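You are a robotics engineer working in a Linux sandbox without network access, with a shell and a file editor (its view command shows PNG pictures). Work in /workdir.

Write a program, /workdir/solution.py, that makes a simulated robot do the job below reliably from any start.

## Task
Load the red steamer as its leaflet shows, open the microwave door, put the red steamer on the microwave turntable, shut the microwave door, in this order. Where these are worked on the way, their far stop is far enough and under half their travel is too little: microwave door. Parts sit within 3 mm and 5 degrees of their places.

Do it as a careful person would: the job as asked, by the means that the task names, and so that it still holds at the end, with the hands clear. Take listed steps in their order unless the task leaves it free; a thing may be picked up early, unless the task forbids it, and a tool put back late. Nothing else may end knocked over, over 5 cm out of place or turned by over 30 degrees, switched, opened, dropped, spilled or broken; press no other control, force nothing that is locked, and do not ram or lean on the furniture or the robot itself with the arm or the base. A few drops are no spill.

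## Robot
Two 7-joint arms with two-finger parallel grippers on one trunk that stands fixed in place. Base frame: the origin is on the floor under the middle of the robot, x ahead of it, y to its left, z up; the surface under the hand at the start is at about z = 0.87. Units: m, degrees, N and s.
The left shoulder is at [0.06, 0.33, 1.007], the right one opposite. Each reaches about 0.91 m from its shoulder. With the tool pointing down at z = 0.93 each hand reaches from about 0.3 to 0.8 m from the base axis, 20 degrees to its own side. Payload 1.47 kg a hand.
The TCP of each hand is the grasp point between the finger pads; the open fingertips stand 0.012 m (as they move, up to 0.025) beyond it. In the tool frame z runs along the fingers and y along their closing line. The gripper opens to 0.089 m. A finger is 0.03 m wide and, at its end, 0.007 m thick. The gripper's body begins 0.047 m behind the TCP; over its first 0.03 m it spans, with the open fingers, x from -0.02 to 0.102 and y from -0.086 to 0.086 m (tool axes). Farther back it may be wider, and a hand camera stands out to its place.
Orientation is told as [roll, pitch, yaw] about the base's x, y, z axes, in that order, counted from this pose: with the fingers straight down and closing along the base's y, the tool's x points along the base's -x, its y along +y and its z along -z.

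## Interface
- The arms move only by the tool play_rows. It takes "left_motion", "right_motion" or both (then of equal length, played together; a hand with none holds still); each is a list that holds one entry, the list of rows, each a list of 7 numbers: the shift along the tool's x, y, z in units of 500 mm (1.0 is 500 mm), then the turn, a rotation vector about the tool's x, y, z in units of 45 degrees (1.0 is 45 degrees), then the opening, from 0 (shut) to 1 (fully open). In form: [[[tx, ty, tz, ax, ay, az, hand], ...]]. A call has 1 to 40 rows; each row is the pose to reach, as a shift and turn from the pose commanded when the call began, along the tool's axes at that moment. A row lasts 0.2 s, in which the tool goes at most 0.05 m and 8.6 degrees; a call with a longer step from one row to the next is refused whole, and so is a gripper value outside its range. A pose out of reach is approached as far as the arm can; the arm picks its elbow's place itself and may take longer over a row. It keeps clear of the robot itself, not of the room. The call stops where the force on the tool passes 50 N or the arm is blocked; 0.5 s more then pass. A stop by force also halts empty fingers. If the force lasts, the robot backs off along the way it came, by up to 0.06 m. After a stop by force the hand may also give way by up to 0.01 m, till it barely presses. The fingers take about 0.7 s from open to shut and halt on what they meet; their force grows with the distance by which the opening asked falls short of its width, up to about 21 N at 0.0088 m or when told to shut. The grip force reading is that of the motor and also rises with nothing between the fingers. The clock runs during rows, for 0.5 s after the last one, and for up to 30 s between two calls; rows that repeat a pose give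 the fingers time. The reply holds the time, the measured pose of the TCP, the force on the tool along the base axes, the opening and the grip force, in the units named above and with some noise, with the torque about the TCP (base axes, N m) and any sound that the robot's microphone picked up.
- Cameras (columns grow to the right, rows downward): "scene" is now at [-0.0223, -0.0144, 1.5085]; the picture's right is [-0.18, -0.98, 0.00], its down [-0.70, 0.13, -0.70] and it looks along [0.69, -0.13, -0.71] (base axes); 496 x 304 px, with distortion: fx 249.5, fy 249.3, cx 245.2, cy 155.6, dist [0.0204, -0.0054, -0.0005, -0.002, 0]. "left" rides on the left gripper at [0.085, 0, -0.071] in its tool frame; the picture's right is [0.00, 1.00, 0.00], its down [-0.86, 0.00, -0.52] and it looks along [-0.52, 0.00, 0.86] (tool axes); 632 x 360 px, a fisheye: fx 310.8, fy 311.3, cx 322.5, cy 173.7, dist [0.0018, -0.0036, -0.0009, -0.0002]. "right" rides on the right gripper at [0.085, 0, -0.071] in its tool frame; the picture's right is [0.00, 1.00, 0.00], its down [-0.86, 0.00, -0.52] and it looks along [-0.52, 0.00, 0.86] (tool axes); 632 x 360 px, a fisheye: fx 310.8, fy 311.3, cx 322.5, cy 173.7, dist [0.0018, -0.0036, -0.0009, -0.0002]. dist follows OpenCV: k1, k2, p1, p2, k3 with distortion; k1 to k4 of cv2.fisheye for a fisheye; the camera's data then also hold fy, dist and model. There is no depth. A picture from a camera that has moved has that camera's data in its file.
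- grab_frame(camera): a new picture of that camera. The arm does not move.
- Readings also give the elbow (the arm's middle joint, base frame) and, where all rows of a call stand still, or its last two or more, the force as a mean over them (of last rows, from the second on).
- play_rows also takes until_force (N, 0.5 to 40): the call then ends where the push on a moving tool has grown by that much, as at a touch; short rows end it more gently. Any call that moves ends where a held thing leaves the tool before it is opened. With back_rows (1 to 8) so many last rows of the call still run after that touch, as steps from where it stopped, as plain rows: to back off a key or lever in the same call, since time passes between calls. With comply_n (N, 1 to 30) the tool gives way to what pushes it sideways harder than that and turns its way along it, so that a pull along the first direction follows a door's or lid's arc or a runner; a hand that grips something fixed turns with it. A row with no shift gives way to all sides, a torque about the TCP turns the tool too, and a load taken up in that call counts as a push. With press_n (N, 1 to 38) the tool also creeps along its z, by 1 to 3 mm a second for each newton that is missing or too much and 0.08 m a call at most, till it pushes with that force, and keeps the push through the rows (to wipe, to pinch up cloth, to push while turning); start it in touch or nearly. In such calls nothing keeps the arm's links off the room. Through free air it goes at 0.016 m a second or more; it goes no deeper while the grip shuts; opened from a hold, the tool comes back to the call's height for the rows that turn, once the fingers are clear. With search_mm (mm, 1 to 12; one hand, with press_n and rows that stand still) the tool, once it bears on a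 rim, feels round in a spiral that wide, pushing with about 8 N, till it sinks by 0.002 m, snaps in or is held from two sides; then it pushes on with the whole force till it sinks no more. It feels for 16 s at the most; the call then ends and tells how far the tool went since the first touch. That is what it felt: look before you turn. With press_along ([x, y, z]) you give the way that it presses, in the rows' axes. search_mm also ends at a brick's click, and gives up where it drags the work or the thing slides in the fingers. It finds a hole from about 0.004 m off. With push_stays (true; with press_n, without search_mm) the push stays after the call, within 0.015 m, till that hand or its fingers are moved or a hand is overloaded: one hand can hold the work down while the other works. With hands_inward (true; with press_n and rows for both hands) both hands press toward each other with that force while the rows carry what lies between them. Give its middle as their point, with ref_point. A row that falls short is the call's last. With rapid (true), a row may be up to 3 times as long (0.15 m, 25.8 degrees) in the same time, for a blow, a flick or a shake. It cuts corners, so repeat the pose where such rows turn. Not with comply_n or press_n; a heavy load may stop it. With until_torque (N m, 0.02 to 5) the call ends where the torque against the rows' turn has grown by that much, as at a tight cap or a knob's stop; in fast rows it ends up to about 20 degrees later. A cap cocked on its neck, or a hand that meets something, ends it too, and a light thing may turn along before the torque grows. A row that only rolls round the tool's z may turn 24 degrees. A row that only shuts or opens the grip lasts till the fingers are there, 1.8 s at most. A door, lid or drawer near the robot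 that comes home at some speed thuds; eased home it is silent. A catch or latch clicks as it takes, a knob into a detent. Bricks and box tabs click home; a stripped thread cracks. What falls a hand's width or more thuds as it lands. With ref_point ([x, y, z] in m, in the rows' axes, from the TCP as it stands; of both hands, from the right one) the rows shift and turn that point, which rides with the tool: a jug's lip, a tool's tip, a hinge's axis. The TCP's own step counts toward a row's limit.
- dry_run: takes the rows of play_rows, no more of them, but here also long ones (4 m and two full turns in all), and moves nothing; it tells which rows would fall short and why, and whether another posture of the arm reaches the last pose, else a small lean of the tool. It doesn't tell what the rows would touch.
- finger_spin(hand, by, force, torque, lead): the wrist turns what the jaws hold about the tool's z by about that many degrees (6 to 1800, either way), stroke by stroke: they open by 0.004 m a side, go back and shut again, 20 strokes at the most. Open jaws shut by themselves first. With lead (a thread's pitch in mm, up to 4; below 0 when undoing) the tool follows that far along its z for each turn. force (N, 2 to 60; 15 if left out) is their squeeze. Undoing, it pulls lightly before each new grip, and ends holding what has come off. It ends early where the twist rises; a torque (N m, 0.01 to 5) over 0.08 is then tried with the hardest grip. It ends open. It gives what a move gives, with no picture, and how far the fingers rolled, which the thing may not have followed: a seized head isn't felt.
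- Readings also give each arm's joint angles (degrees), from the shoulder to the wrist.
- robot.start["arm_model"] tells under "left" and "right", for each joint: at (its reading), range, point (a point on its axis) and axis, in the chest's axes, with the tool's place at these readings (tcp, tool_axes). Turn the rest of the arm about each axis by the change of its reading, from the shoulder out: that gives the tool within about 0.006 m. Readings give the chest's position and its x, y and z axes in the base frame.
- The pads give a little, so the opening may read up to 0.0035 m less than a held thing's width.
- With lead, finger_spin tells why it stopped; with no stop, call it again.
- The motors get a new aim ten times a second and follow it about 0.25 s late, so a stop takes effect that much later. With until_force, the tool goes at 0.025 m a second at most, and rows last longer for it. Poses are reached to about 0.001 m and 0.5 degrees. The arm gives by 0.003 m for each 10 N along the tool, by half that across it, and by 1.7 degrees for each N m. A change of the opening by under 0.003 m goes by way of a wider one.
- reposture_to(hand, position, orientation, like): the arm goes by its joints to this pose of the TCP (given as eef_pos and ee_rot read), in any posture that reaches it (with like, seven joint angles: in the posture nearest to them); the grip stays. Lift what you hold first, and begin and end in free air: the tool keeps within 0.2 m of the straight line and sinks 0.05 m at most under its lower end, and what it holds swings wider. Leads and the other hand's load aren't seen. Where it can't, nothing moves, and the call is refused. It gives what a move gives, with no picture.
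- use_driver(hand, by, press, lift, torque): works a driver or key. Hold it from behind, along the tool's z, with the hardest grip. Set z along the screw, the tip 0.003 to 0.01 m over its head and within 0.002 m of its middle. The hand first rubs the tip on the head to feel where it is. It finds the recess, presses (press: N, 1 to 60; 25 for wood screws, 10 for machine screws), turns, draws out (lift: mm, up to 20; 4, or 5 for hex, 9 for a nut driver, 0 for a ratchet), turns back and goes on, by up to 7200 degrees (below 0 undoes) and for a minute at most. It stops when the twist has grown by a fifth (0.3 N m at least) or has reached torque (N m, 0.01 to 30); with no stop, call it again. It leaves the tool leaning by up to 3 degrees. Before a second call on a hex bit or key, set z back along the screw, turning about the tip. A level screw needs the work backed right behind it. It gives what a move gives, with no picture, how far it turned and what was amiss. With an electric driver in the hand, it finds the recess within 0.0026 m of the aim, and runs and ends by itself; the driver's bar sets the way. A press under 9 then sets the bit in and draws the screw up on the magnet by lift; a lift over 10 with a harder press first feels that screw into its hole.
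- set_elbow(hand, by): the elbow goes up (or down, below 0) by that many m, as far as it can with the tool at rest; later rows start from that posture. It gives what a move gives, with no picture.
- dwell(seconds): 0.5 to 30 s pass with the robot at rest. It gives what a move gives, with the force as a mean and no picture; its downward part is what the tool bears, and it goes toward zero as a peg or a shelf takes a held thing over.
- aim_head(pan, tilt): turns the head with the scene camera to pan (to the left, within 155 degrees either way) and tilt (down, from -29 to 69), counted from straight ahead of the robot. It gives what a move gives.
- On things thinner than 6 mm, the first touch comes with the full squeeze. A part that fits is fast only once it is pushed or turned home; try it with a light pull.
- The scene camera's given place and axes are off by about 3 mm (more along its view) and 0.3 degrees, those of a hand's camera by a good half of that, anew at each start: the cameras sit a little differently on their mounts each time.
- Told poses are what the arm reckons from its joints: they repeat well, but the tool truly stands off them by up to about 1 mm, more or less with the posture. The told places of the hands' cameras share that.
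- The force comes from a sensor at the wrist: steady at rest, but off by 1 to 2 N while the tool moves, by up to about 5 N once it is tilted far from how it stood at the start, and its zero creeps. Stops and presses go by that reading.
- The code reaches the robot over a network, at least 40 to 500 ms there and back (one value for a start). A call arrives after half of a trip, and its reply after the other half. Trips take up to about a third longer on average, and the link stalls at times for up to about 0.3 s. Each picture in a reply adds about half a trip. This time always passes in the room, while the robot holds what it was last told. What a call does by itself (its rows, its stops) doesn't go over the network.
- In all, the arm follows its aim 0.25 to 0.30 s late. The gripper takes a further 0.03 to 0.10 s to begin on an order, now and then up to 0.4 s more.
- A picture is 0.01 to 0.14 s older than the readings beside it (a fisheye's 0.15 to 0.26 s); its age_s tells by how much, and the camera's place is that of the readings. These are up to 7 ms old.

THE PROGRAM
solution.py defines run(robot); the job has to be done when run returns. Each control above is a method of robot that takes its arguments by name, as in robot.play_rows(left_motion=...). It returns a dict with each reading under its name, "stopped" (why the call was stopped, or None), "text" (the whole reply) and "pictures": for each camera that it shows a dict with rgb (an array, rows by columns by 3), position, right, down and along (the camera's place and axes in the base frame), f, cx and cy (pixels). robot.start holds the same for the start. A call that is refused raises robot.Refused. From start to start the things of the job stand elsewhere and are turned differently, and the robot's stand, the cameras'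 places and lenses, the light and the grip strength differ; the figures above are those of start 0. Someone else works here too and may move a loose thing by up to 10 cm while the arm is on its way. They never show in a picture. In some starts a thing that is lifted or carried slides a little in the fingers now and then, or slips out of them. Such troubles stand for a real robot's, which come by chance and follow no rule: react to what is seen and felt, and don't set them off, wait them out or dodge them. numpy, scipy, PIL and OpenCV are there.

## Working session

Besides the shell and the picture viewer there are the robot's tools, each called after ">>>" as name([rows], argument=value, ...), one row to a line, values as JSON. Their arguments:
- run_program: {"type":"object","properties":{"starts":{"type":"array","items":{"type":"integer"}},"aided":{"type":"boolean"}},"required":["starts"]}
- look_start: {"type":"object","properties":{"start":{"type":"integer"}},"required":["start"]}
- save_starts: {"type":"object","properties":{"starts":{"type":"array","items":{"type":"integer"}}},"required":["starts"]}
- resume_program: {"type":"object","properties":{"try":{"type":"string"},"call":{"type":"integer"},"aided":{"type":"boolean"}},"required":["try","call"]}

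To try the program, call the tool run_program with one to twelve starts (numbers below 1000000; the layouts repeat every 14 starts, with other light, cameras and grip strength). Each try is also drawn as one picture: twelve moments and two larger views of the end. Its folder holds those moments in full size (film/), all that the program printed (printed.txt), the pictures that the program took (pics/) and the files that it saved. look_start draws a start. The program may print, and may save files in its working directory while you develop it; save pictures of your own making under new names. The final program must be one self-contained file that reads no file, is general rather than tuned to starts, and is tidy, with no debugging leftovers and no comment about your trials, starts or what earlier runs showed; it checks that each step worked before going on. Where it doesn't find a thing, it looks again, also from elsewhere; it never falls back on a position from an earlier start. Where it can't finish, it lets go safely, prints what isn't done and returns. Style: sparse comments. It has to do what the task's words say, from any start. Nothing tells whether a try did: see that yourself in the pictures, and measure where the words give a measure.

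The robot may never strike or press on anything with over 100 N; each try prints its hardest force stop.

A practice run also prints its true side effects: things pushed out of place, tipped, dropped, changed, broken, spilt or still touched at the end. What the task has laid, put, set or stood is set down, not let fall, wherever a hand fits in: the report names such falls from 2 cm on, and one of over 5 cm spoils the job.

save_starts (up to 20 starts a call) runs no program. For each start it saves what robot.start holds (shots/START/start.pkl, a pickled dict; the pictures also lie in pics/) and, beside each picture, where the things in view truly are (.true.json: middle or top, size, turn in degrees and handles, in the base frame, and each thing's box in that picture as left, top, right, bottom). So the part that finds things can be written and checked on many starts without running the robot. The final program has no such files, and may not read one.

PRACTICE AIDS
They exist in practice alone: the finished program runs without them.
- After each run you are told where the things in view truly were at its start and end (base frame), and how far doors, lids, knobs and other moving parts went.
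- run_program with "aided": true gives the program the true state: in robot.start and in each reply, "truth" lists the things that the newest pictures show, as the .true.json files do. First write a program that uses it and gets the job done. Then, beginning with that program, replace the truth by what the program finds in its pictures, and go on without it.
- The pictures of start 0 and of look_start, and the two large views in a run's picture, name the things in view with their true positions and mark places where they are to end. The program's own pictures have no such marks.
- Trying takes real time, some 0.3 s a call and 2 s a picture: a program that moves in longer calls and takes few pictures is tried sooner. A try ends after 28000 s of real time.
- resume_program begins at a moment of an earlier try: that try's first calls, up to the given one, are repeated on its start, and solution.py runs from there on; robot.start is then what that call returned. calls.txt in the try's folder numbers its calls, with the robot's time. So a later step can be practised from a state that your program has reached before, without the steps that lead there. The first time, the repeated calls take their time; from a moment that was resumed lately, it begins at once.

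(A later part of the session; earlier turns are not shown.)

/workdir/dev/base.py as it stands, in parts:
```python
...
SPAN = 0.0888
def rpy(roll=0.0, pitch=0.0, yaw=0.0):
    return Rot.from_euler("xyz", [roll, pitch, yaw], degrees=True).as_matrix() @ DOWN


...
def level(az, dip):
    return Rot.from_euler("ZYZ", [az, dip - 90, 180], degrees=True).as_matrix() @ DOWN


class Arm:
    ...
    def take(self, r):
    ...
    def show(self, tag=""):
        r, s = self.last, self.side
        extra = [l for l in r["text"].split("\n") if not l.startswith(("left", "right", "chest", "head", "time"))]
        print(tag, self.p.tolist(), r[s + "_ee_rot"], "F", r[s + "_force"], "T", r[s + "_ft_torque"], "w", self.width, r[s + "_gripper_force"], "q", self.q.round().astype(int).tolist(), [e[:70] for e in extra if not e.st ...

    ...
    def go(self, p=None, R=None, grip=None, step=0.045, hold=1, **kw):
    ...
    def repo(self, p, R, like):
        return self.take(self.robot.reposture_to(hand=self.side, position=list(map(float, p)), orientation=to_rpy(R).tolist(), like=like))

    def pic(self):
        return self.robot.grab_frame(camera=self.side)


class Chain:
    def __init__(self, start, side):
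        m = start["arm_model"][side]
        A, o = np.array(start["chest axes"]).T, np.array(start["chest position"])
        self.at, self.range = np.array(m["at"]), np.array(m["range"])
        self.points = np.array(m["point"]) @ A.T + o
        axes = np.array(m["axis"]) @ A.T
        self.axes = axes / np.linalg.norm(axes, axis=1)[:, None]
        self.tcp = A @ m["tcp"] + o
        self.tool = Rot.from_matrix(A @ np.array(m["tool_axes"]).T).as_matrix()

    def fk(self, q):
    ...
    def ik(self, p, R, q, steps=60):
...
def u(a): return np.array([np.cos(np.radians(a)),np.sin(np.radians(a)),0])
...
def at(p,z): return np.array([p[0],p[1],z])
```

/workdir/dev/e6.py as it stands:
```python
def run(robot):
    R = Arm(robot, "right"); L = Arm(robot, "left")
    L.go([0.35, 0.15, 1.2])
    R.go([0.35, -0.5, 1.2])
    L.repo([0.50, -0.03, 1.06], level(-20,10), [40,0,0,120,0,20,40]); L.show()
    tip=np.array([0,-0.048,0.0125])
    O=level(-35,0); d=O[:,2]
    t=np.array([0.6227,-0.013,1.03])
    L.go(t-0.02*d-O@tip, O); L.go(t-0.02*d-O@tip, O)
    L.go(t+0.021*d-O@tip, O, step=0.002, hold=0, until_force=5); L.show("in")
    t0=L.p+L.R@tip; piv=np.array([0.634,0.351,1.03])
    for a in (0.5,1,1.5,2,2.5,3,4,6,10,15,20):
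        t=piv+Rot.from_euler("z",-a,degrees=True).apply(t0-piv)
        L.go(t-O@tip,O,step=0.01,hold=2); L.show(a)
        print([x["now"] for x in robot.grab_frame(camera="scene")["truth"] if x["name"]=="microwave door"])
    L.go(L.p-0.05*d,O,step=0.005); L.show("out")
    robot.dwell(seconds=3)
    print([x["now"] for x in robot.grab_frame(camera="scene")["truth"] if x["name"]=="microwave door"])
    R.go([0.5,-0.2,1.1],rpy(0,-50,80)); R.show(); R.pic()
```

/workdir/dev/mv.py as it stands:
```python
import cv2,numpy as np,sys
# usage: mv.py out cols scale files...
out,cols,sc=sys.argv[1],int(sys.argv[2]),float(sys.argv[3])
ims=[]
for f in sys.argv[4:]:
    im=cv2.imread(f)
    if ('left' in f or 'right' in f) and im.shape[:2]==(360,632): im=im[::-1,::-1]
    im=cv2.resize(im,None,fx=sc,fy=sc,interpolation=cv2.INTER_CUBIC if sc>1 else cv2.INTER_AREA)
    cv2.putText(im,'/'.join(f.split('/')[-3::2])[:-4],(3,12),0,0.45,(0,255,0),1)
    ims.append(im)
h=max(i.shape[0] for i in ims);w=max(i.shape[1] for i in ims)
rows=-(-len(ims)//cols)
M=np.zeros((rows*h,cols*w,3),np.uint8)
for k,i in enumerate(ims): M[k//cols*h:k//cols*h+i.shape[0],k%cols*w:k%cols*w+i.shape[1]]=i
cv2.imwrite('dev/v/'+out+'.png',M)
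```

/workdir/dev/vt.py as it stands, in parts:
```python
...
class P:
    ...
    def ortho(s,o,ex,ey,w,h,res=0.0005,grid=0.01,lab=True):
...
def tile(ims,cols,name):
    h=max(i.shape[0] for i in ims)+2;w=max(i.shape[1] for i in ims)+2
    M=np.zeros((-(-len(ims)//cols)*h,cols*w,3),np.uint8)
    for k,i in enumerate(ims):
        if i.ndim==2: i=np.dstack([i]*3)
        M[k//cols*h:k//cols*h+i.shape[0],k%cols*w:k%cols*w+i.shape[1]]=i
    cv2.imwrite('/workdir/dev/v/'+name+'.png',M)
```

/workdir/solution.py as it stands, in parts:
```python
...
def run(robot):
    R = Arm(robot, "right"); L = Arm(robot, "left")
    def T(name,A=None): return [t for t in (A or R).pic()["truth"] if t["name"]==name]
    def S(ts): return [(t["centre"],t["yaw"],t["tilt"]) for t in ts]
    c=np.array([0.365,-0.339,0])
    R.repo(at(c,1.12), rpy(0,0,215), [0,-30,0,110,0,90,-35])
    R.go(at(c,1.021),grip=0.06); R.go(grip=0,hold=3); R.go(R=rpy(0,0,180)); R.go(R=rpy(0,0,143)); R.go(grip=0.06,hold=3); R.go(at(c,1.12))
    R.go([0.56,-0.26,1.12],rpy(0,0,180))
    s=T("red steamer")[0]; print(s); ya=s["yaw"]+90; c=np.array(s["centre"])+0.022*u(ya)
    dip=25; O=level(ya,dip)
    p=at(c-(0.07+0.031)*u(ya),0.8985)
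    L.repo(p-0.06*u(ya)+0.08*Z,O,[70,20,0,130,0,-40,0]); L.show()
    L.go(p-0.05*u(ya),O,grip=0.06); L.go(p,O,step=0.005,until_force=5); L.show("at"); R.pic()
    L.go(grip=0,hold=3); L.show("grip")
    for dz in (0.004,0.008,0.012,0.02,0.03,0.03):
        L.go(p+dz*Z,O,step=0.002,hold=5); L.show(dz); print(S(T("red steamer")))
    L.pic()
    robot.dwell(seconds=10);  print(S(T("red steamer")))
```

```bash
cd /workdir
cat > dev/e10.py <<'E'

def side(az,dip): return level(az,dip)@Rot.from_euler("z",90,degrees=True).as_matrix()
def path(A,poses,**kw):
    rows=[[*(A.R.T@(p-A.p)/0.5),*(Rot.from_matrix(A.R.T@R).as_rotvec(degrees=True)/45),min(1,A.grip/SPAN)] for p,R in poses]
    return A.take(A.robot.play_rows(**{A.side+"_motion":[[[float(v) for v in r] for r in rows]]},**kw))
def run(robot):
    R = Arm(robot, "right"); L = Arm(robot, "left")
    def T(name,A=None): return [t for t in (A or R).pic()["truth"] if t["name"]==name]
    def S(ts): return [(t["centre"],t["yaw"],t["tilt"]) for t in ts]
    def door(): print([x["now"] for x in robot.grab_frame(camera="scene")["truth"] if x["name"]=="microwave door"])
    c=np.array([0.365,-0.339,0]); c2=np.array([0.33,-0.315,0])
    R.repo(at(c,1.12), rpy(0,0,220), [0,-30,0,110,0,90,-35])
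    R.go(at(c,1.021),grip=0.06); R.go(grip=0,hold=3); R.go(at(c2,1.020),rpy(0,0,140),step=0.002); R.show("drag"); R.go(grip=0.06,hold=3); R.go(at(c2,1.12))
    R.go([0.33,-0.22,1.12],rpy(0,0,270))
    s=T("red steamer")[0]; print(s); ya=s["yaw"]+90; c=np.array(s["centre"])+0.022*u(ya)
    R.go([0.55,-0.33,1.12],rpy(0,0,150))
    L.repo([0.50, -0.0, 1.06], level(-30,10), [40,0,0,120,0,-40,0])
    tip=np.array([0,-0.048,0.0125])
    O=level(-30,10); d=u(-30)
    t=np.array([0.6227,-0.0125,1.03])
    L.go(t-0.02*d-O@tip, O); L.go(t-0.02*d-O@tip, O)
    L.go(t+0.018*d-O@tip, O, step=0.002, hold=0, until_force=5); L.show("in")
    t0=L.p.copy(); piv=np.array([0.634,0.351,1.03])
    def arc(a): M=Rot.from_euler("z",-a,degrees=True).as_matrix(); return piv+M@(t0-piv),M@O
    path(L,[arc(a) for a in np.linspace(0.5,18,36)]); L.show("pulled"); door()
    L.go(L.p-0.05*u(-48),step=0.004); L.show("out"); door()
    def top(a,z=1.17): return at(piv+0.28*u(-90-a),z),rpy(0,0,270-a)
    L.go(at(L.p,1.2),level(-45,45)); L.show(); L.repo(*top(18,1.22),[30,20,0,40,0,110,-100]) if 0 else L.go(*top(18,1.205)); L.show("over")
    L.go(*top(18),step=0.004,until_force=5); L.show("straddle")
    path(L,[top(a) for a in np.linspace(20,95,40)]); L.show("swung"); door()
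    L.go(at(L.p,1.22)); L.go([0.42,0.1,1.22],rpy(0,0,180)); L.go([0.55,0.14,1.05],level(0,25)); L.go([0.6,0.157,1.0],level(0,0)); L.show(); L.pic()
    L.go([0.64,0.157,1.02],side(20,0)); L.show(); L.pic()
    L.go([0.55,0.1,1.02],side(0,0)); L.pic(); robot.grab_frame(camera="scene")
    O=side(ya,0)
    p=at(c-(0.07+0.027)*u(ya),0.887)
    L.go([0.40,-0.1,1.0],side(-50,0),grip=0.05); L.show()
    L.go(p-0.06*u(ya)+0.08*Z,O); L.show()
    L.go(p-0.06*u(ya),O); L.show(); L.pic(); L.go(p,O,step=0.004,until_force=3); L.show("at"); L.pic()
    L.go(grip=0,hold=3); L.show("grip")
    for dz in (0.004,0.012,0.02,0.03):
        L.go(p+dz*Z,O,step=0.002,hold=5); L.show(dz); print(S(T("red steamer")))
    L.pic()
    robot.dwell(seconds=10);  print(S(T("red steamer")))
E
cat dev/base.py dev/e10.py > solution.py
```

```text
(no output)
```

>>> resume_program(try="009_start1", call=212, aided=true)

```text
start 1: the program crashed; ended at 554 s after 21 calls; force stops 0; side effects: none; picture: runs/011_start1/film.png
truly, at the start (base frame, m): red steamer middle [0.343, -0.339, 0.885], turned -88.0 degrees; green steamer basket middle [0.347, -0.526, 0.899], turned -92.0 degrees; corn piece middle [0.489, -0.245, 0.89], turned 23.0 degrees; corn piece middle [0.625, -0.258, 0.89], turned -32.0 degrees; corn piece middle [0.624, -0.381, 0.89], turned -40.0 degrees; corn piece middle [0.668, -0.476, 0.886], turned -90.0 degrees; white steamer basket middle [0.342, -0.696, 0.899], turned -92.0 degrees; dumpling middle [0.555, -0.234, 0.889], turned -90.0 degrees; dumpling middle [0.555, -0.295, 0.889], turned -90.0 degrees; dumpling middle [0.734, -0.308, 0.885], turned -170.0 degrees; dumpling middle [0.555, -0.417, 0.889], turned -90.0 degrees; red steamer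 lid middle [0.337, -0.866, 0.888], turned -92.0 degrees; white vent plug middle [0.485, -0.314, 0.887], turned 17.0 degrees; microwave door middle [0.638, 0.154, 1.039], turned to 0.0 degrees (shut 0.0, open 100.0); one key middle [0.615, -0.066, 1.076], slid to -0.0 (shut 0.0, open 0.001); power level key middle [0.615, -0.08, 1.096], slid to -0.0 (shut 0.0, open 0.001)
truly, at the end (base frame, m): red steamer middle [0.326, -0.295, 0.885], turned -165.0 degrees; green steamer basket middle [0.332, -0.316, 0.919], turned -166.0 degrees; white steamer basket middle [0.332, -0.316, 0.963], turned -167.0 degrees; red steamer lid middle [0.332, -0.316, 0.996], turned -168.0 degrees; white vent plug middle [0.332, -0.316, 1.011], turned -64.0 degrees; microwave door middle [0.638, 0.154, 1.039], turned to 0.0 degrees (shut 0.0, open 100.0); power level key middle [0.615, -0.08, 1.096], slid to -0.0 (shut 0.0, open 0.001); one key middle [0.615, -0.066, 1.076], slid to -0.0 (shut 0.0, open 0.001); two key middle [0.615, -0.08, 1.076], slid to -0.0 (shut 0.0, open 0.001); four key middle [0.615, -0.066, 1.056], slid to -0.0 (shut 0.0, open 0.001); reheat key middle [0.614, -0.117, 1.094], slid to -0.0 (shut 0.0, open 0.001); three key middle [0.614, -0.094, 1.076], slid to -0.0 (shut 0.0, open 0.001); hot drink key middle [0.614, -0.117, 1.068], slid to -0.0 (shut 0.0, open 0.001); five key middle [0.615, -0.08, 1.056], slid to -0.0 (shut 0.0, open 0.001); soup key middle [0.614, -0.117, 1.045], slid to -0.0 (shut 0.0, open 0.001); six key middle [0.614, -0.094, 1.056], slid to -0.0 (shut 0.0, open 0.001)
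truly, parts that move: microwave door turns from 0 (shut) to 100 (open) degrees: 0 at the start, 0 to 0 on the way, 0 at the end; one key slides from 0 (shut) to 1 (open) mm: -0 at the start, -0 to -0 on the way, -0 at the end; power level key slides from 0 (shut) to 1 (open) mm: -0 at the start, -0 to -0 on the way, -0 at the end; four key slides from 0 (shut) to 1 (open) mm: -0 at the start, -0 to -0 on the way, -0 at the end; seven key slides from 0 (shut) to 1 (open) mm: -0 at the start, -0 to -0 on the way, -0 at the end; two key slides from 0 (shut) to 1 (open) mm: -0 at the start, -0 to -0 on the way, -0 at the end; five key slides from 0 (shut) to 1 (open) mm: -0 at the start, -0 to -0 on the way, -0 at the end; timer key slides from 0 (shut) to 1 (open) mm: -0 at the start, -0 to -0 on the way, -0 at the end
drag [0.331, -0.3153, 1.0209] [-0.1, 0.3, 140.4] F [0.4, 0.0, 2.5] T [-0.01, -0.02, 0.19] w 0.0377 25.9 q [-10, -43, 10, 143, 7, 79, 36] 
{'name': 'red steamer', 'centre': [0.326, -0.295, 0.885], 'size': [0.14, 0.184, 0.03], 'yaw': -165.0, 'tilt': 0, 'foot_top_z': [0.87, 0.9], 'handles': [[0.308, -0.225, 0.887]]}
in [0.6026, -0.0564, 1.0317] [0.5, 79.9, 150.5] F [-0.2, 0.1, 0.4] T [0.02, 0.08, 0.03] w 0.0889 0.0 q [5, 32, 45, 122, 22, -54, -33] 
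pulled [0.4787, -0.0267, 1.0311] [-1.3, 79.9, 130.6] F [0.4, 0.3, 0.4] T [0.02, 0.06, -0.07] w 0.0889 0.0 q [-21, 16, 58, 150, -11, -56, -9] 
[0.0]
out [0.4453, 0.0103, 1.0314] [-1.3, 79.9, 130.6] F [0.3, 0.4, 0.7] T [0.05, 0.08, -0.06] w 0.0889 0.1 q [-29, 4, 59, 158, -20, -60, 2] 
[0.0]
 [0.4457, 0.0113, 1.1999] [-0.2, 45.2, 135.1] F [0.1, 0.2, 0.4] T [0.01, 0.06, 0.0] w 0.0889 0.0 q [-65, -18, 76, 85, -137, -61, 144] 
over [0.4779, 0.0345, 1.2002] [13.0, 31.8, 178.5] F [0.6, 0.6, 0.9] T [-0.04, 0.15, -0.06] w 0.0889 0.1 q [-103, -49, 66, 63, -106, -94, 175] 
straddle [0.4777, 0.0353, 1.2008] [13.0, 31.3, 178.9] F [0.0, 0.1, 0.4] T [0.0, 0.06, -0.01] w 0.0889 0.0 q [-104, -49, 67, 62, -106, -95, 176] 
Traceback (most recent call last):
  File "solution.py", line 131, in run
    path(L,[top(a) for a in np.linspace(20,95,40)]); L.show("swung"); door()
    ~~~~^^^^^^^^^^^^^^^^^^^^^^^^^^^^^^^^^^^^^^^^^^^
  File "solution.py", line 106, in path
    return A.take(A.robot.play_rows(**{A.side+"_motion":[[[float(v) for v in r] for r in rows]]},**kw))
                  ~~~~~~~~~~~~~~~~~^^^^^^^^^^^^^^^^^^^^^^^^^^^^^^^^^^^^^^^^^^^^^^^^^^^^^^^^^^^^^^^^^^^
Refused: row 1 steps farther than a row can; nothing moved
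```

```bash
cd /workdir/dev; cat > t.py <<'E'
from base import *
import pickle,time
st=pickle.load(open('../shots/1/start.pkl','rb'))
def follow(C,q,p,R,n=20):
    q=np.array(q,float);p0,R0,_,_=C.fk(q); w=Rot.from_matrix(R@R0.T).as_rotvec()
    for k in range(1,n+1):
        q=C.ik(p0+(np.array(p)-p0)*k/n,Rot.from_rotvec(w*k/n).as_matrix()@R0,q)
        if q is None: return None
    return q.round()
L=Chain(st,'left');R=Chain(st,'right')
t=time.time()
print(follow(L,[5,32,45,122,22,-54,-33],[0.4787,-0.0267,1.0311],rpy(-1.3,79.9,130.6)),[-21,16,58,150,-11,-56,-9])
print(follow(L,[-29,4,59,158,-20,-60,2],[0.4457,0.0113,1.1999],rpy(-0.2,45.2,135.1)),[-65,-18,76,85,-137,-61,144])
print(follow(R,[5,-43,-6,139,-4,83,-2],[0.3296,-0.8001,1.0513],rpy(0.5,1.2,-177)),[-13,19,-57,88,17,81,-75])
print(follow(R,[-13,19,-57,88,17,81,-75],[0.3306,-0.349,1.048],rpy(0.5,1.2,-177)),[7,-43,-8,140,-6,82,-1])
print(follow(R,[-25,44,-70,62,41,97,9],[0.3648,-0.339,1.0224],rpy(0,0,92)),[90,76,-133,133,49,108,32])
print(follow(R,[-67.4,-37.7,30.6,99.3,19.7,113.0,145.7],[0.55,-0.35,1.15],rpy(0,-30,0)),[-70.2,-35.3,49.1,115.6,40.7,63.1,149.2])
print(follow(R,[-70.2,-35.3,49.1,115.6,40.7,63.1,149.2],[0.72,-0.35,1.1],rpy(0,-40,0)),[-118.7,-24.6,105.9,99.2,42.9,38.3,151.2])
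print(follow(L,[64,11,-7,137,46,-55,-22],[0.6025,-0.058,1.0303],level(-35,0)),[49,33,-15,122,1,-64,8])
print(time.time()-t)
for C in (L,R):
    p,M,pts,ax=C.fk(np.zeros(7)); print(p.round(4),M.round(2).tolist(),pts.round(4).tolist(),ax.round(2).tolist())
E
python3 t.py
```

```text
[-21.  16.  58. 150. -11. -56.  -9.] [-21, 16, 58, 150, -11, -56, -9]
[ -63.  -15.   78.   84. -143.  -59.  148.] [-65, -18, 76, 85, -137, -61, 144]
[-12.  20. -59.  88.  18.  81. -75.] [-13, 19, -57, 88, 17, 81, -75]
[  8. -43.  -8. 139.  -6.  82.  -0.] [7, -43, -8, 140, -6, 82, -1]
[  93.   73. -132.  133.   47.  106.   35.] [90, 76, -133, 133, 49, 108, 32]
[-71. -36.  49. 116.  41.  63. 149.] [-70.2, -35.3, 49.1, 115.6, 40.7, 63.1, 149.2]
[-119.  -24.  106.  100.   42.   37.  151.] [-118.7, -24.6, 105.9, 99.2, 42.9, 38.3, 151.2]
[ 45.  32. -11. 122.   1. -64.   6.] [49, 33, -15, 122, 1, -64, 8]
0.05192422866821289
[-0.0411  0.3301  1.8892] [[-1.0, -0.0, -0.0], [0.0, -1.0, -0.0], [-0.0, -0.0, 1.0]] [[0.0601, 0.3301, 1.0068], [0.0601, 0.3301, 1.0068], [0.0601, 0.3301, 1.2998], [0.1125, 0.3301, 1.2998], [0.0349, 0.3301, 1.6423], [0.0349, 0.3301, 1.6423], [-0.0411, 0.3301, 1.7394]] [[0.0, 0.0, -1.0], [0.0, 1.0, 0.0], [0.0, 0.0, -1.0], [0.0, 1.0, -0.0], [0.0, -0.0, -1.0], [0.0, 1.0, -0.0], [0.0, 0.0, -1.0]]
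[-0.041  -0.3298  1.8891] [[-1.0, -0.0, 0.0], [0.0, -1.0, 0.0], [0.0, 0.0, 1.0]] [[0.0599, -0.3299, 1.0068], [0.0599, -0.3299, 1.0068], [0.0599, -0.3299, 1.2998], [0.1125, -0.3299, 1.2998], [0.035, -0.3299, 1.6423], [0.035, -0.3299, 1.6423], [-0.041, -0.3298, 1.7393]] [[0.0, 0.0, 1.0], [0.0, 1.0, 0.0], [0.0, 0.0, 1.0], [0.0, 1.0, -0.0], [0.0, 0.0, 1.0], [0.0, 1.0, -0.0], [0.0, 0.0, 1.0]]
```

```bash
cd /workdir
cat >> dev/base.py <<'E'
def side(az,dip): return level(az,dip)@Rot.from_euler("z",90,degrees=True).as_matrix()
def path(A,poses,**kw):
    rows=[[*(A.R.T@(p-A.p)/0.5),*(Rot.from_matrix(A.R.T@R).as_rotvec(degrees=True)/45),min(1,A.grip/SPAN)] for p,R in poses]
    return A.take(A.robot.play_rows(**{A.side+"_motion":[[[float(v) for v in r] for r in rows]]},**kw))
def follow(C,q,poses):
    out=[q]
    for p,R in poses:
        p0,R0,_,_=C.fk(q); w=Rot.from_matrix(R@R0.T).as_rotvec(); n=int(max(np.linalg.norm(p-p0)/0.04,np.linalg.norm(w)/0.15))+1
        for k in range(1,n+1):
            q=C.ik(p0+(np.array(p)-p0)*k/n,Rot.from_rotvec(w*k/n).as_matrix()@R0,q,12)
            if q is None: return None
            out.append(q)
    return np.array(out)
def best(C,poses,cond=lambda q:True):
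    rng=np.random.default_rng(0); B=[]
    for k in range(150):
        q=C.ik(np.array(poses[0][0]),poses[0][1],rng.uniform([-90,-40,-50,60,-170,-80,-170],[90,40,50,140,170,120,170]))
        if q is None or not cond(q): continue
        Q=follow(C,q,poses[1:])
        if Q is None: continue
        m=np.minimum(Q-C.range[:,0],C.range[:,1]-Q).min(); e=min(C.fk(x)[2][3,2] for x in Q)
        B.append((min(m,20)/200+e,m,e,q,Q))
    b=max(B,key=lambda b:b[0]); print("plan",len(B),round(b[1]),round(b[2],3),b[3].round(),b[4][-1].round()); return b[3].tolist()
E
cat > dev/e10.py <<'E'

import pickle
def run(robot):
    R = Arm(robot, "right"); L = Arm(robot, "left")
    print("arm_model" in robot.start)
    C=Chain(START,"left")
    def T(name,A=None): return [t for t in (A or R).pic()["truth"] if t["name"]==name]
    def S(ts): return [(t["centre"],t["yaw"],t["tilt"]) for t in ts]
    def door(): print([x["now"] for x in robot.grab_frame(camera="scene")["truth"] if x["name"]=="microwave door"])
    c=np.array([0.365,-0.339,0]); c2=np.array([0.33,-0.315,0])
    R.repo(at(c,1.12), rpy(0,0,220), [0,-30,0,110,0,90,-35])
    R.go(at(c,1.021),grip=0.06); R.go(grip=0,hold=3); R.go(at(c2,1.020),rpy(0,0,140),step=0.002); R.go(grip=0.06,hold=3); R.go(at(c2,1.12))
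    R.go([0.33,-0.22,1.12],rpy(0,0,270))
    s=T("red steamer")[0]; ya=s["yaw"]+90; c=np.array(s["centre"])+0.022*u(ya)
    R.go([0.55,-0.36,1.12],rpy(0,0,150))
    tip=np.array([0,-0.048,0.0125])
    O=level(-36,0); d=u(-36)
    t=np.array([0.6227,-0.0125,1.03]); piv=np.array([0.634,0.351,1.03]); t0=t+0.021*d-O@tip
    def arc(a): M=Rot.from_euler("z",-a,degrees=True).as_matrix(); return piv+M@(t0-piv),M@O
    P=[(t0-0.12*d,O),(t0,O),arc(18),(arc(18)[0]-0.07*u(-54),arc(18)[1])]
    L.repo(*P[0],best(C,P)); L.show()
    L.go(t-0.02*d-O@tip, O); L.go(t-0.02*d-O@tip, O)
    L.go(t0, O, step=0.002, hold=0, until_force=5); L.show("in")
    t0=L.p.copy()-[0,0.002,0]
    path(L,[arc(a) for a in np.linspace(0.5,18,36)]); L.show("pulled"); door()
    L.go(L.p-0.07*u(-54),step=0.004); L.show("out"); door()
    def top(a,z=1.17): return at(piv+0.28*u(-90-a),z),rpy(0,0,270-a)
    L.go(at(L.p,1.2),level(-54,20)); L.show(); L.repo(*top(35,1.25),best(C,[top(35,1.25),top(18,1.205),top(18),top(50),top(95)])); L.show(); L.go(*top(18,1.205)); L.show("over")
    L.go(*top(18),step=0.004,until_force=5); L.show("straddle")
    path(L,[top(a) for a in np.linspace(20,95,40)]); L.show("swung"); door()
    L.go(at(L.p,1.22)); L.go([0.42,0.1,1.22],rpy(0,0,180)); 
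    O=side(ya,0)
    p=at(c-(0.07+0.027)*u(ya),0.887)
    P=[([0.5,0.05,1.1],side(-15,10)),([0.6,0.157,1.02],side(0,0)),([0.40,-0.1,1.0],side(-50,0)),(p-0.06*u(ya)+0.08*Z,O),(p-0.06*u(ya),O),(p,O)]
    L.repo(*P[0],best(C,P,lambda q:q[5]<0)); L.show(); L.pic()
    L.go(*P[1]); L.show(); L.pic()
    L.go([0.68,0.157,1.03],side(0,5)); L.pic(); L.go([0.68,0.157,1.0],side(0,10)); L.pic(); L.go(*P[1])
    L.go(*P[2],grip=0.05); L.show(); robot.grab_frame(camera="scene")
    L.go(p-0.06*u(ya)+0.08*Z,O); L.show()
    L.go(p-0.06*u(ya),O); L.show(); L.pic(); L.go(p,O,step=0.004,until_force=3); L.show("at"); L.pic()
    L.go(grip=0,hold=3); L.show("grip")
    for dz in (0.004,0.012,0.02,0.03):
        L.go(p+dz*Z,O,step=0.002,hold=5); L.show(dz); print(S(T("red steamer")))
    L.pic()
    robot.dwell(seconds=10);  print(S(T("red steamer")))
E
python3 - <<'E'
import pickle
d=pickle.load(open('/workdir/shots/1/start.pkl','rb'))
open('/workdir/dev/base.py','a').write("START="+repr({k:d[k] for k in('arm_model','chest axes','chest position')})+"\n")
E
cat dev/base.py dev/e10.py > solution.py
```

```text
(no output)
```

>>> resume_program(try="009_start1", call=212, aided=true)

```text
start 1: the program ran to its end; ended at 632 s after 53 calls; force stops 0; side effects: steamer pan is still touched; picture: runs/012_start1/film.png
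truly, at the start (base frame, m): red steamer middle [0.343, -0.339, 0.885], turned -88.0 degrees; green steamer basket middle [0.347, -0.526, 0.899], turned -92.0 degrees; corn piece middle [0.489, -0.245, 0.89], turned 23.0 degrees; corn piece middle [0.625, -0.258, 0.89], turned -32.0 degrees; corn piece middle [0.624, -0.381, 0.89], turned -40.0 degrees; corn piece middle [0.668, -0.476, 0.886], turned -90.0 degrees; white steamer basket middle [0.342, -0.696, 0.899], turned -92.0 degrees; dumpling middle [0.555, -0.234, 0.889], turned -90.0 degrees; dumpling middle [0.555, -0.295, 0.889], turned -90.0 degrees; dumpling middle [0.734, -0.308, 0.885], turned -170.0 degrees; dumpling middle [0.555, -0.417, 0.889], turned -90.0 degrees; red steamer lid middle [0.337, -0.866, 0.888], turned -92.0 degrees; white vent plug middle [0.485, -0.314, 0.887], turned 17.0 degrees; microwave door middle [0.638, 0.154, 1.039], turned to 0.0 degrees (shut 0.0, open 100.0); one key middle [0.615, -0.066, 1.076], slid to -0.0 (shut 0.0, open 0.001); power level key middle [0.615, -0.08, 1.096], slid to -0.0 (shut 0.0, open 0.001)
truly, at the end (base frame, m): red steamer middle [0.326, -0.296, 0.914], turned -165.0 degrees; green steamer basket middle [0.332, -0.318, 0.947], turned -166.0 degrees; white steamer basket middle [0.332, -0.318, 0.991], turned -167.0 degrees; red steamer lid middle [0.333, -0.319, 1.024], turned -167.0 degrees; white vent plug middle [0.333, -0.319, 1.039], turned -63.0 degrees; microwave door middle [0.437, 0.347, 1.039], turned to 89.9 degrees (shut 0.0, open 100.0); microwave turntable top [0.792, 0.157, 0.948], turned -90.0 degrees; lunch tray middle [0.56, -0.325, 0.876], turned -90.0 degrees; reheat key middle [0.614, -0.117, 1.094], slid to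 -0.0 (shut 0.0, open 0.001); hot drink key middle [0.614, -0.117, 1.068], slid to -0.0 (shut 0.0, open 0.001); soup key middle [0.614, -0.117, 1.045], slid to -0.0 (shut 0.0, open 0.001); mug middle [0.53, -0.54, 0.917], turned -125.0 degrees; baked potato key middle [0.614, -0.117, 1.023], slid to -0.0 (shut 0.0, open 0.001); three key middle [0.614, -0.094, 1.076], slid to -0.0 (shut 0.0, open 0.001); ready meal key middle [0.614, -0.117, 1.0], slid to -0.0 (shut 0.0, open 0.001); six key middle [0.614, -0.094, 1.056], slid to -0.0 (shut 0.0, open 0.001)
truly, parts that move: microwave door turns from 0 (shut) to 100 (open) degrees: 0 at the start, 0 to 89.9 on the way, 89.9 at the end; one key slides from 0 (shut) to 1 (open) mm: -0 at the start, -0 to -0 on the way, -0 at the end; power level key slides from 0 (shut) to 1 (open) mm: -0 at the start, -0 to -0 on the way, -0 at the end; four key slides from 0 (shut) to 1 (open) mm: -0 at the start, -0 to -0 on the way, -0 at the end; seven key slides from 0 (shut) to 1 (open) mm: -0 at the start, -0 to -0 on the way, -0 at the end; two key slides from 0 (shut) to 1 (open) mm: -0 at the start, -0 to -0 on the way, -0 at the end; five key slides from 0 (shut) to 1 (open) mm: -0 at the start, -0 to -0 on the way, -0 at the end; timer key slides from 0 (shut) to 1 (open) mm: -0 at the start, -0 to -0 on the way, -0 at the end
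33, -21, 109, -11, 102, 0] 
[89.7]
plan 15 8 1.126 [  16.   -3.   37.  145.   50.  -51. -117.] [  32.   57.   31.  126.  -23.  -79. -113.]
 [0.4994, 0.0499, 1.0998] [-80.0, -0.1, 75.0] F [0.1, -0.3, 1.4] T [0.05, 0.21, 0.07] w 0.0889 0.0 q [17, -3, 36, 145, 50, -51, -117] 
 [0.5968, 0.1521, 1.042] [-90.2, 0.0, 89.8] F [0.4, -0.2, 0.8] T [-0.01, 0.15, 0.04] w 0.0889 0.1 q [12, 24, 24, 137, 34, -78, -110] ['the left forearm leant on something, up to 28 N', 'stopped in row 5 (left hand): the arm was blocked (forearm on somethin']
 [0.4001, -0.101, 0.9963] [-90.0, 0.0, 40.1] F [0.6, 0.3, 1.3] T [0.14, 0.13, -0.07] w 0.0499 0.0 q [26, 29, 30, 145, 3, -82, -105] ['the left forearm leant on something, up to 22 N', 'hardest press of base, trunk or arm so far: 54 N']
 [0.2913, -0.1643, 0.9667] [-89.9, -0.1, 15.0] F [-0.2, -0.2, 0.8] T [0.1, 0.04, 0.05] w 0.0499 0.0 q [28, 36, 30, 144, -21, -81, -105] ['hardest press of base, trunk or arm so far: 54 N']
 [0.2906, -0.1642, 0.8866] [-89.9, -0.1, 14.9] F [0.3, 0.4, 0.7] T [0.09, 0.03, -0.05] w 0.0499 0.2 q [33, 53, 25, 137, -25, -88, -111] ['hardest press of base, trunk or arm so far: 54 N']
at [0.3074, -0.2224, 0.8869] [-89.9, -0.1, 14.9] F [0.3, -0.4, 0.7] T [0.09, 0.03, -0.02] w 0.0499 0.0 q [35, 56, 27, 126, -22, -80, -110] ['hardest press of base, trunk or arm so far: 54 N']
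grip [0.3074, -0.2221, 0.8872] [-89.9, -0.1, 14.9] F [-0.1, 0.9, 1.5] T [0.12, 0.04, -0.03] w 0.0208 26.5 q [35, 56, 27, 126, -22, -80, -110] ['hardest press of base, trunk or arm so far: 54 N']
0.004 [0.3065, -0.2227, 0.8897] [-89.4, 0.0, 15.1] F [0.4, 0.7, -5.6] T [0.56, 0.1, 0.02] w 0.0208 25.9 q [35, 55, 28, 127, -22, -80, -110] ['hardest press of base, trunk or arm so far: 54 N']
[([0.325, -0.296, 0.886], -165.0, 1)]
0.012 [0.3064, -0.2227, 0.8999] [-90.6, 0.4, 15.0] F [0.2, 0.2, -6.8] T [0.82, 0.24, -0.03] w 0.0213 26.5 q [35, 54, 28, 127, -22, -80, -110] ['hardest press of base, trunk or arm so far: 54 N']
[([0.326, -0.296, 0.898], -165.0, 1)]
0.02 [0.3066, -0.2224, 0.9073] [-90.4, -0.2, 15.0] F [0.4, 0.1, -7.0] T [0.79, 0.21, -0.05] w 0.0213 25.9 q [34, 53, 28, 128, -21, -79, -110] ['hardest press of base, trunk or arm so far: 54 N']
[([0.326, -0.296, 0.905], -165.0, 1)]
0.03 [0.3069, -0.2226, 0.917] [-89.8, 0.1, 15.0] F [0.1, 0.1, -6.7] T [0.83, 0.23, -0.01] w 0.0213 25.8 q [34, 50, 29, 129, -21, -78, -109] ['hardest press of base, trunk or arm so far: 54 N']
[([0.326, -0.296, 0.914], -165.0, 1)]
[([0.326, -0.296, 0.914], -165.0, 1)]
```

```bash
cd /workdir; head -14 runs/012_start1/printed.txt | cut -c1-210; P=runs/012_start1/pics; ls $P | grep png | xargs; F=($(ls $P/*left.png | grep -v 000_)); G=($(ls $P/*scene.png)); python3 dev/mv.py a 3 1 ${F[@]} ${G[-1]}
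```

```text
True
plan 52 18 1.215 [ -1.  23.  39. 148.   0. -76. -14.] [-14.  17.  38. 158. -32. -77.  -4.]
solution.py:146: UserWarning: Gimbal lock detected. Setting third angle to zero since it is not possible to uniquely determine all angles.
  L.repo(*P[0],best(C,P)); L.show()
 [0.5043, 0.0142, 1.0304] [149.7, 89.9, -66.4] F [0.4, -0.1, 0.9] T [0.06, 0.12, 0.0] w 0.0889 0.1 q [101, 67, -85, 147, -5, -80, 68] 
in [0.6011, -0.0566, 1.0297] [138.2, 90.0, -77.8] F [0.1, 0.1, 0.8] T [0.06, 0.12, 0.01] w 0.0889 0.0 q [88, 69, -79, 122, -4, -66, 68] 
pulled [0.4761, -0.0284, 1.0298] [-113.5, 90.0, 12.8] F [0.5, 1.1, 1.1] T [0.08, 0.09, 0.01] w 0.0889 0.1 q [94, 65, -82, 139, -13, -94, 66] 
[18.0]
out [0.4356, 0.0279, 1.03] [164.0, 90.0, -69.0] F [0.2, -0.2, 0.6] T [0.06, 0.07, 0.01] w 0.0889 0.0 q [85, 33, -67, 153, -27, -94, 32] 
[18.3]
 [0.4358, 0.0287, 1.2002] [0.8, 69.8, 125.9] F [0.0, 0.5, 0.6] T [0.03, 0.06, -0.02] w 0.0889 0.1 q [126, 32, -132, 124, -84, -67, 87] 
plan 68 35 1.229 [ 26.  11.   2.  55.  -0. 114.  82.] [ 25. -34. -20. 111. -11. 101.   0.]
 [0.4741, 0.1224, 1.2501] [0.0, 0.2, -124.9] F [0.2, 0.5, 0.7] T [-0.09, 0.06, 0.01] w 0.0889 0.0 q [23, 11, 5, 55, -1, 114, 82] 
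over [0.5463, 0.0833, 1.205] [-0.1, -0.1, -108.1] F [-0.2, 0.6, 0.5] T [-0.09, 0.0, 0.01] w 0.0889 0.2 q [26, 32, 3, 31, -2, 117, 100] 
258_right.png 266_scene.png 268_scene.png 274_scene.png 278_left.png 280_left.png 282_left.png 284_left.png 287_scene.png 290_left.png 292_left.png 295_right.png 297_right.png 299_right.png 301_right.png 302_left.png 305_right.png
```

View /workdir/dev/v/a.png

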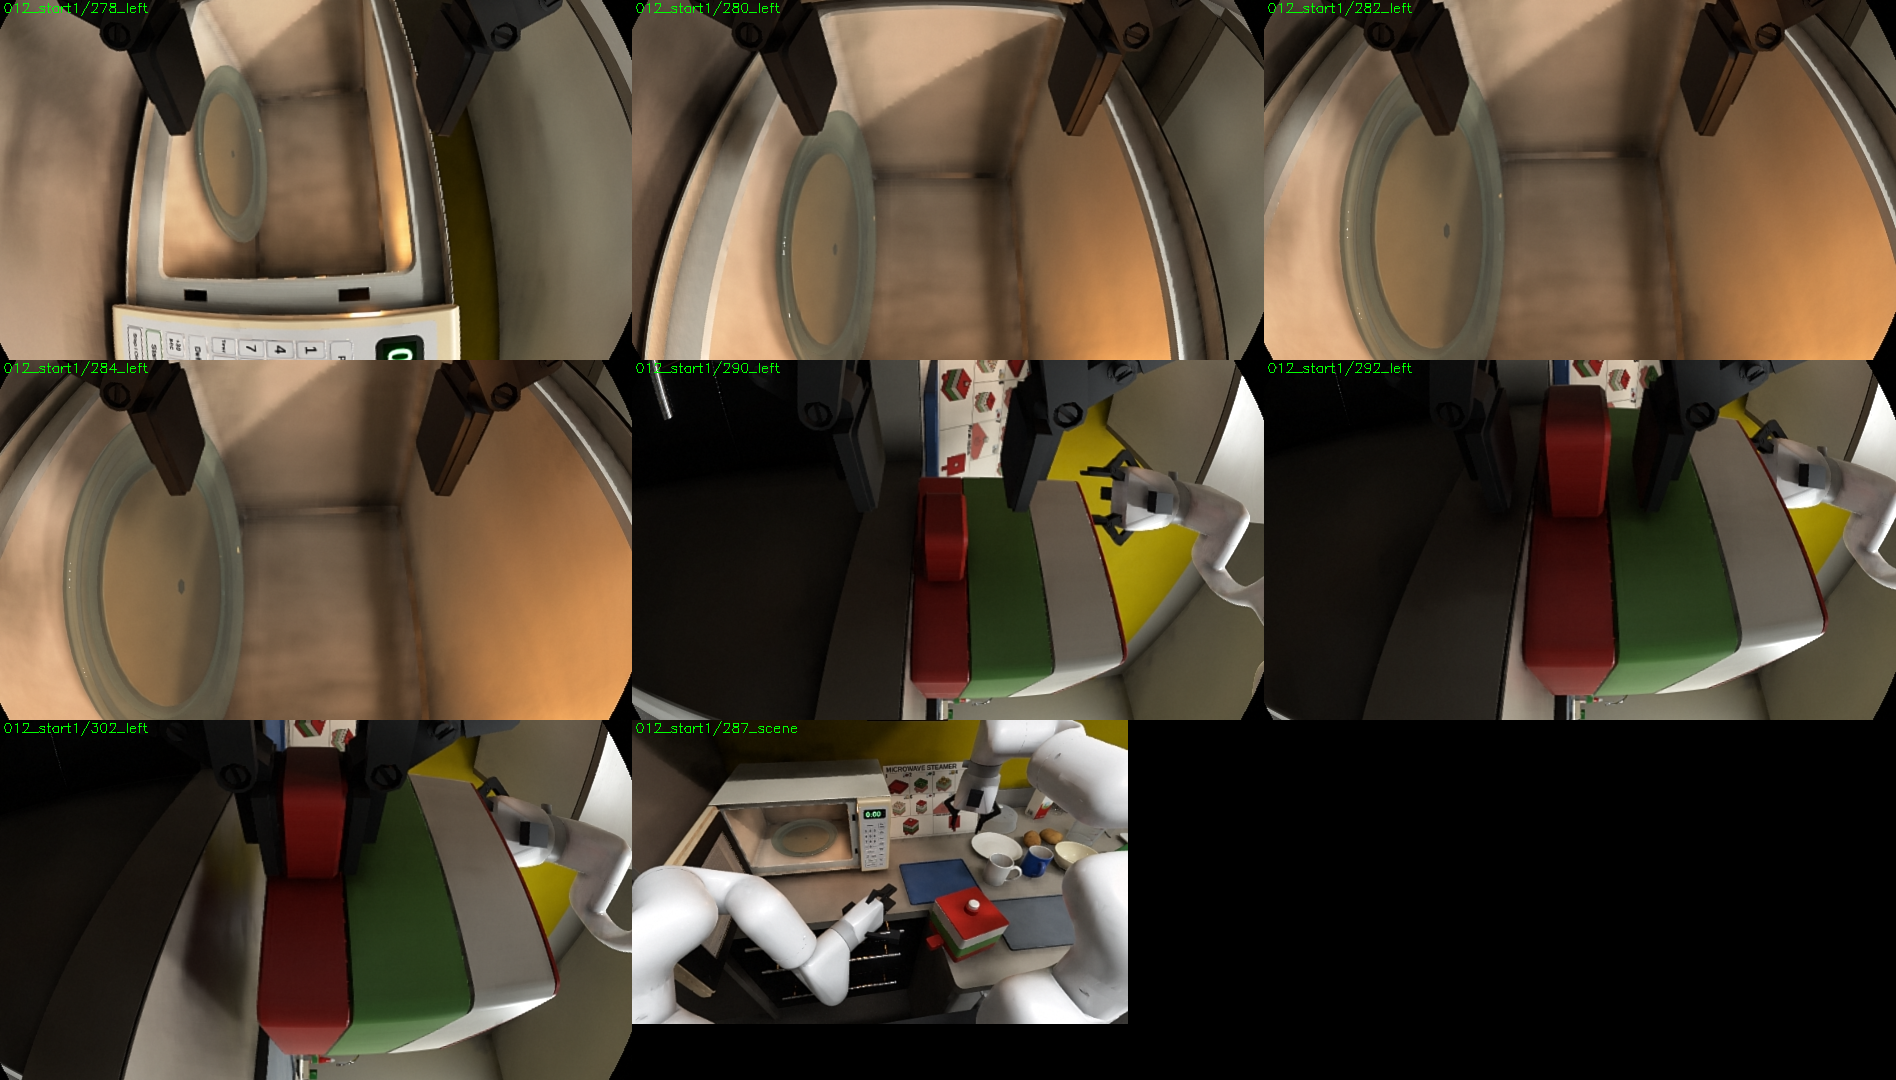

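```bash
cd /workdir/dev; cat > t.py <<'E'
from base import *
from vt import *
C=Chain(START,'left')
print(C.fk(np.array([12,24,24,137,34,-78,-110.]))[2].round(3))
D='/workdir/runs/012_start1/pics/'
ps=[P(D+n) for n in('278_left','280_left','284_left','287_scene')]
for p in ps: print(p.o)
ims=[p.ortho([0.655,0.157,1.04],[0,-1,0],[0,0,-1],0.46,0.36,0.001) for p in ps]
ims+=[p.ortho([0.792,0.157,0.948],[0,-1,0],[-1,0,0],0.46,0.40,0.001) for p in ps]
ims+=[p.ortho([0.792,0.157,0.93],[0,-1,0],[-1,0,0],0.46,0.40,0.001) for p in ps]
tile(ims,4,'a')
E
python3 t.py
```

```text
[[0.06  0.33  1.007]
 [0.06  0.33  1.007]
 [0.177 0.305 1.274]
 [0.215 0.275 1.255]
 [0.349 0.126 0.967]
 [0.349 0.126 0.967]
 [0.446 0.151 1.038]]
[ 0.4106 -0.0148  1.1111]
[0.526  0.0671 1.0406]
[0.5983 0.0701 1.0539]
[-0.0212 -0.0114  1.5096]
```

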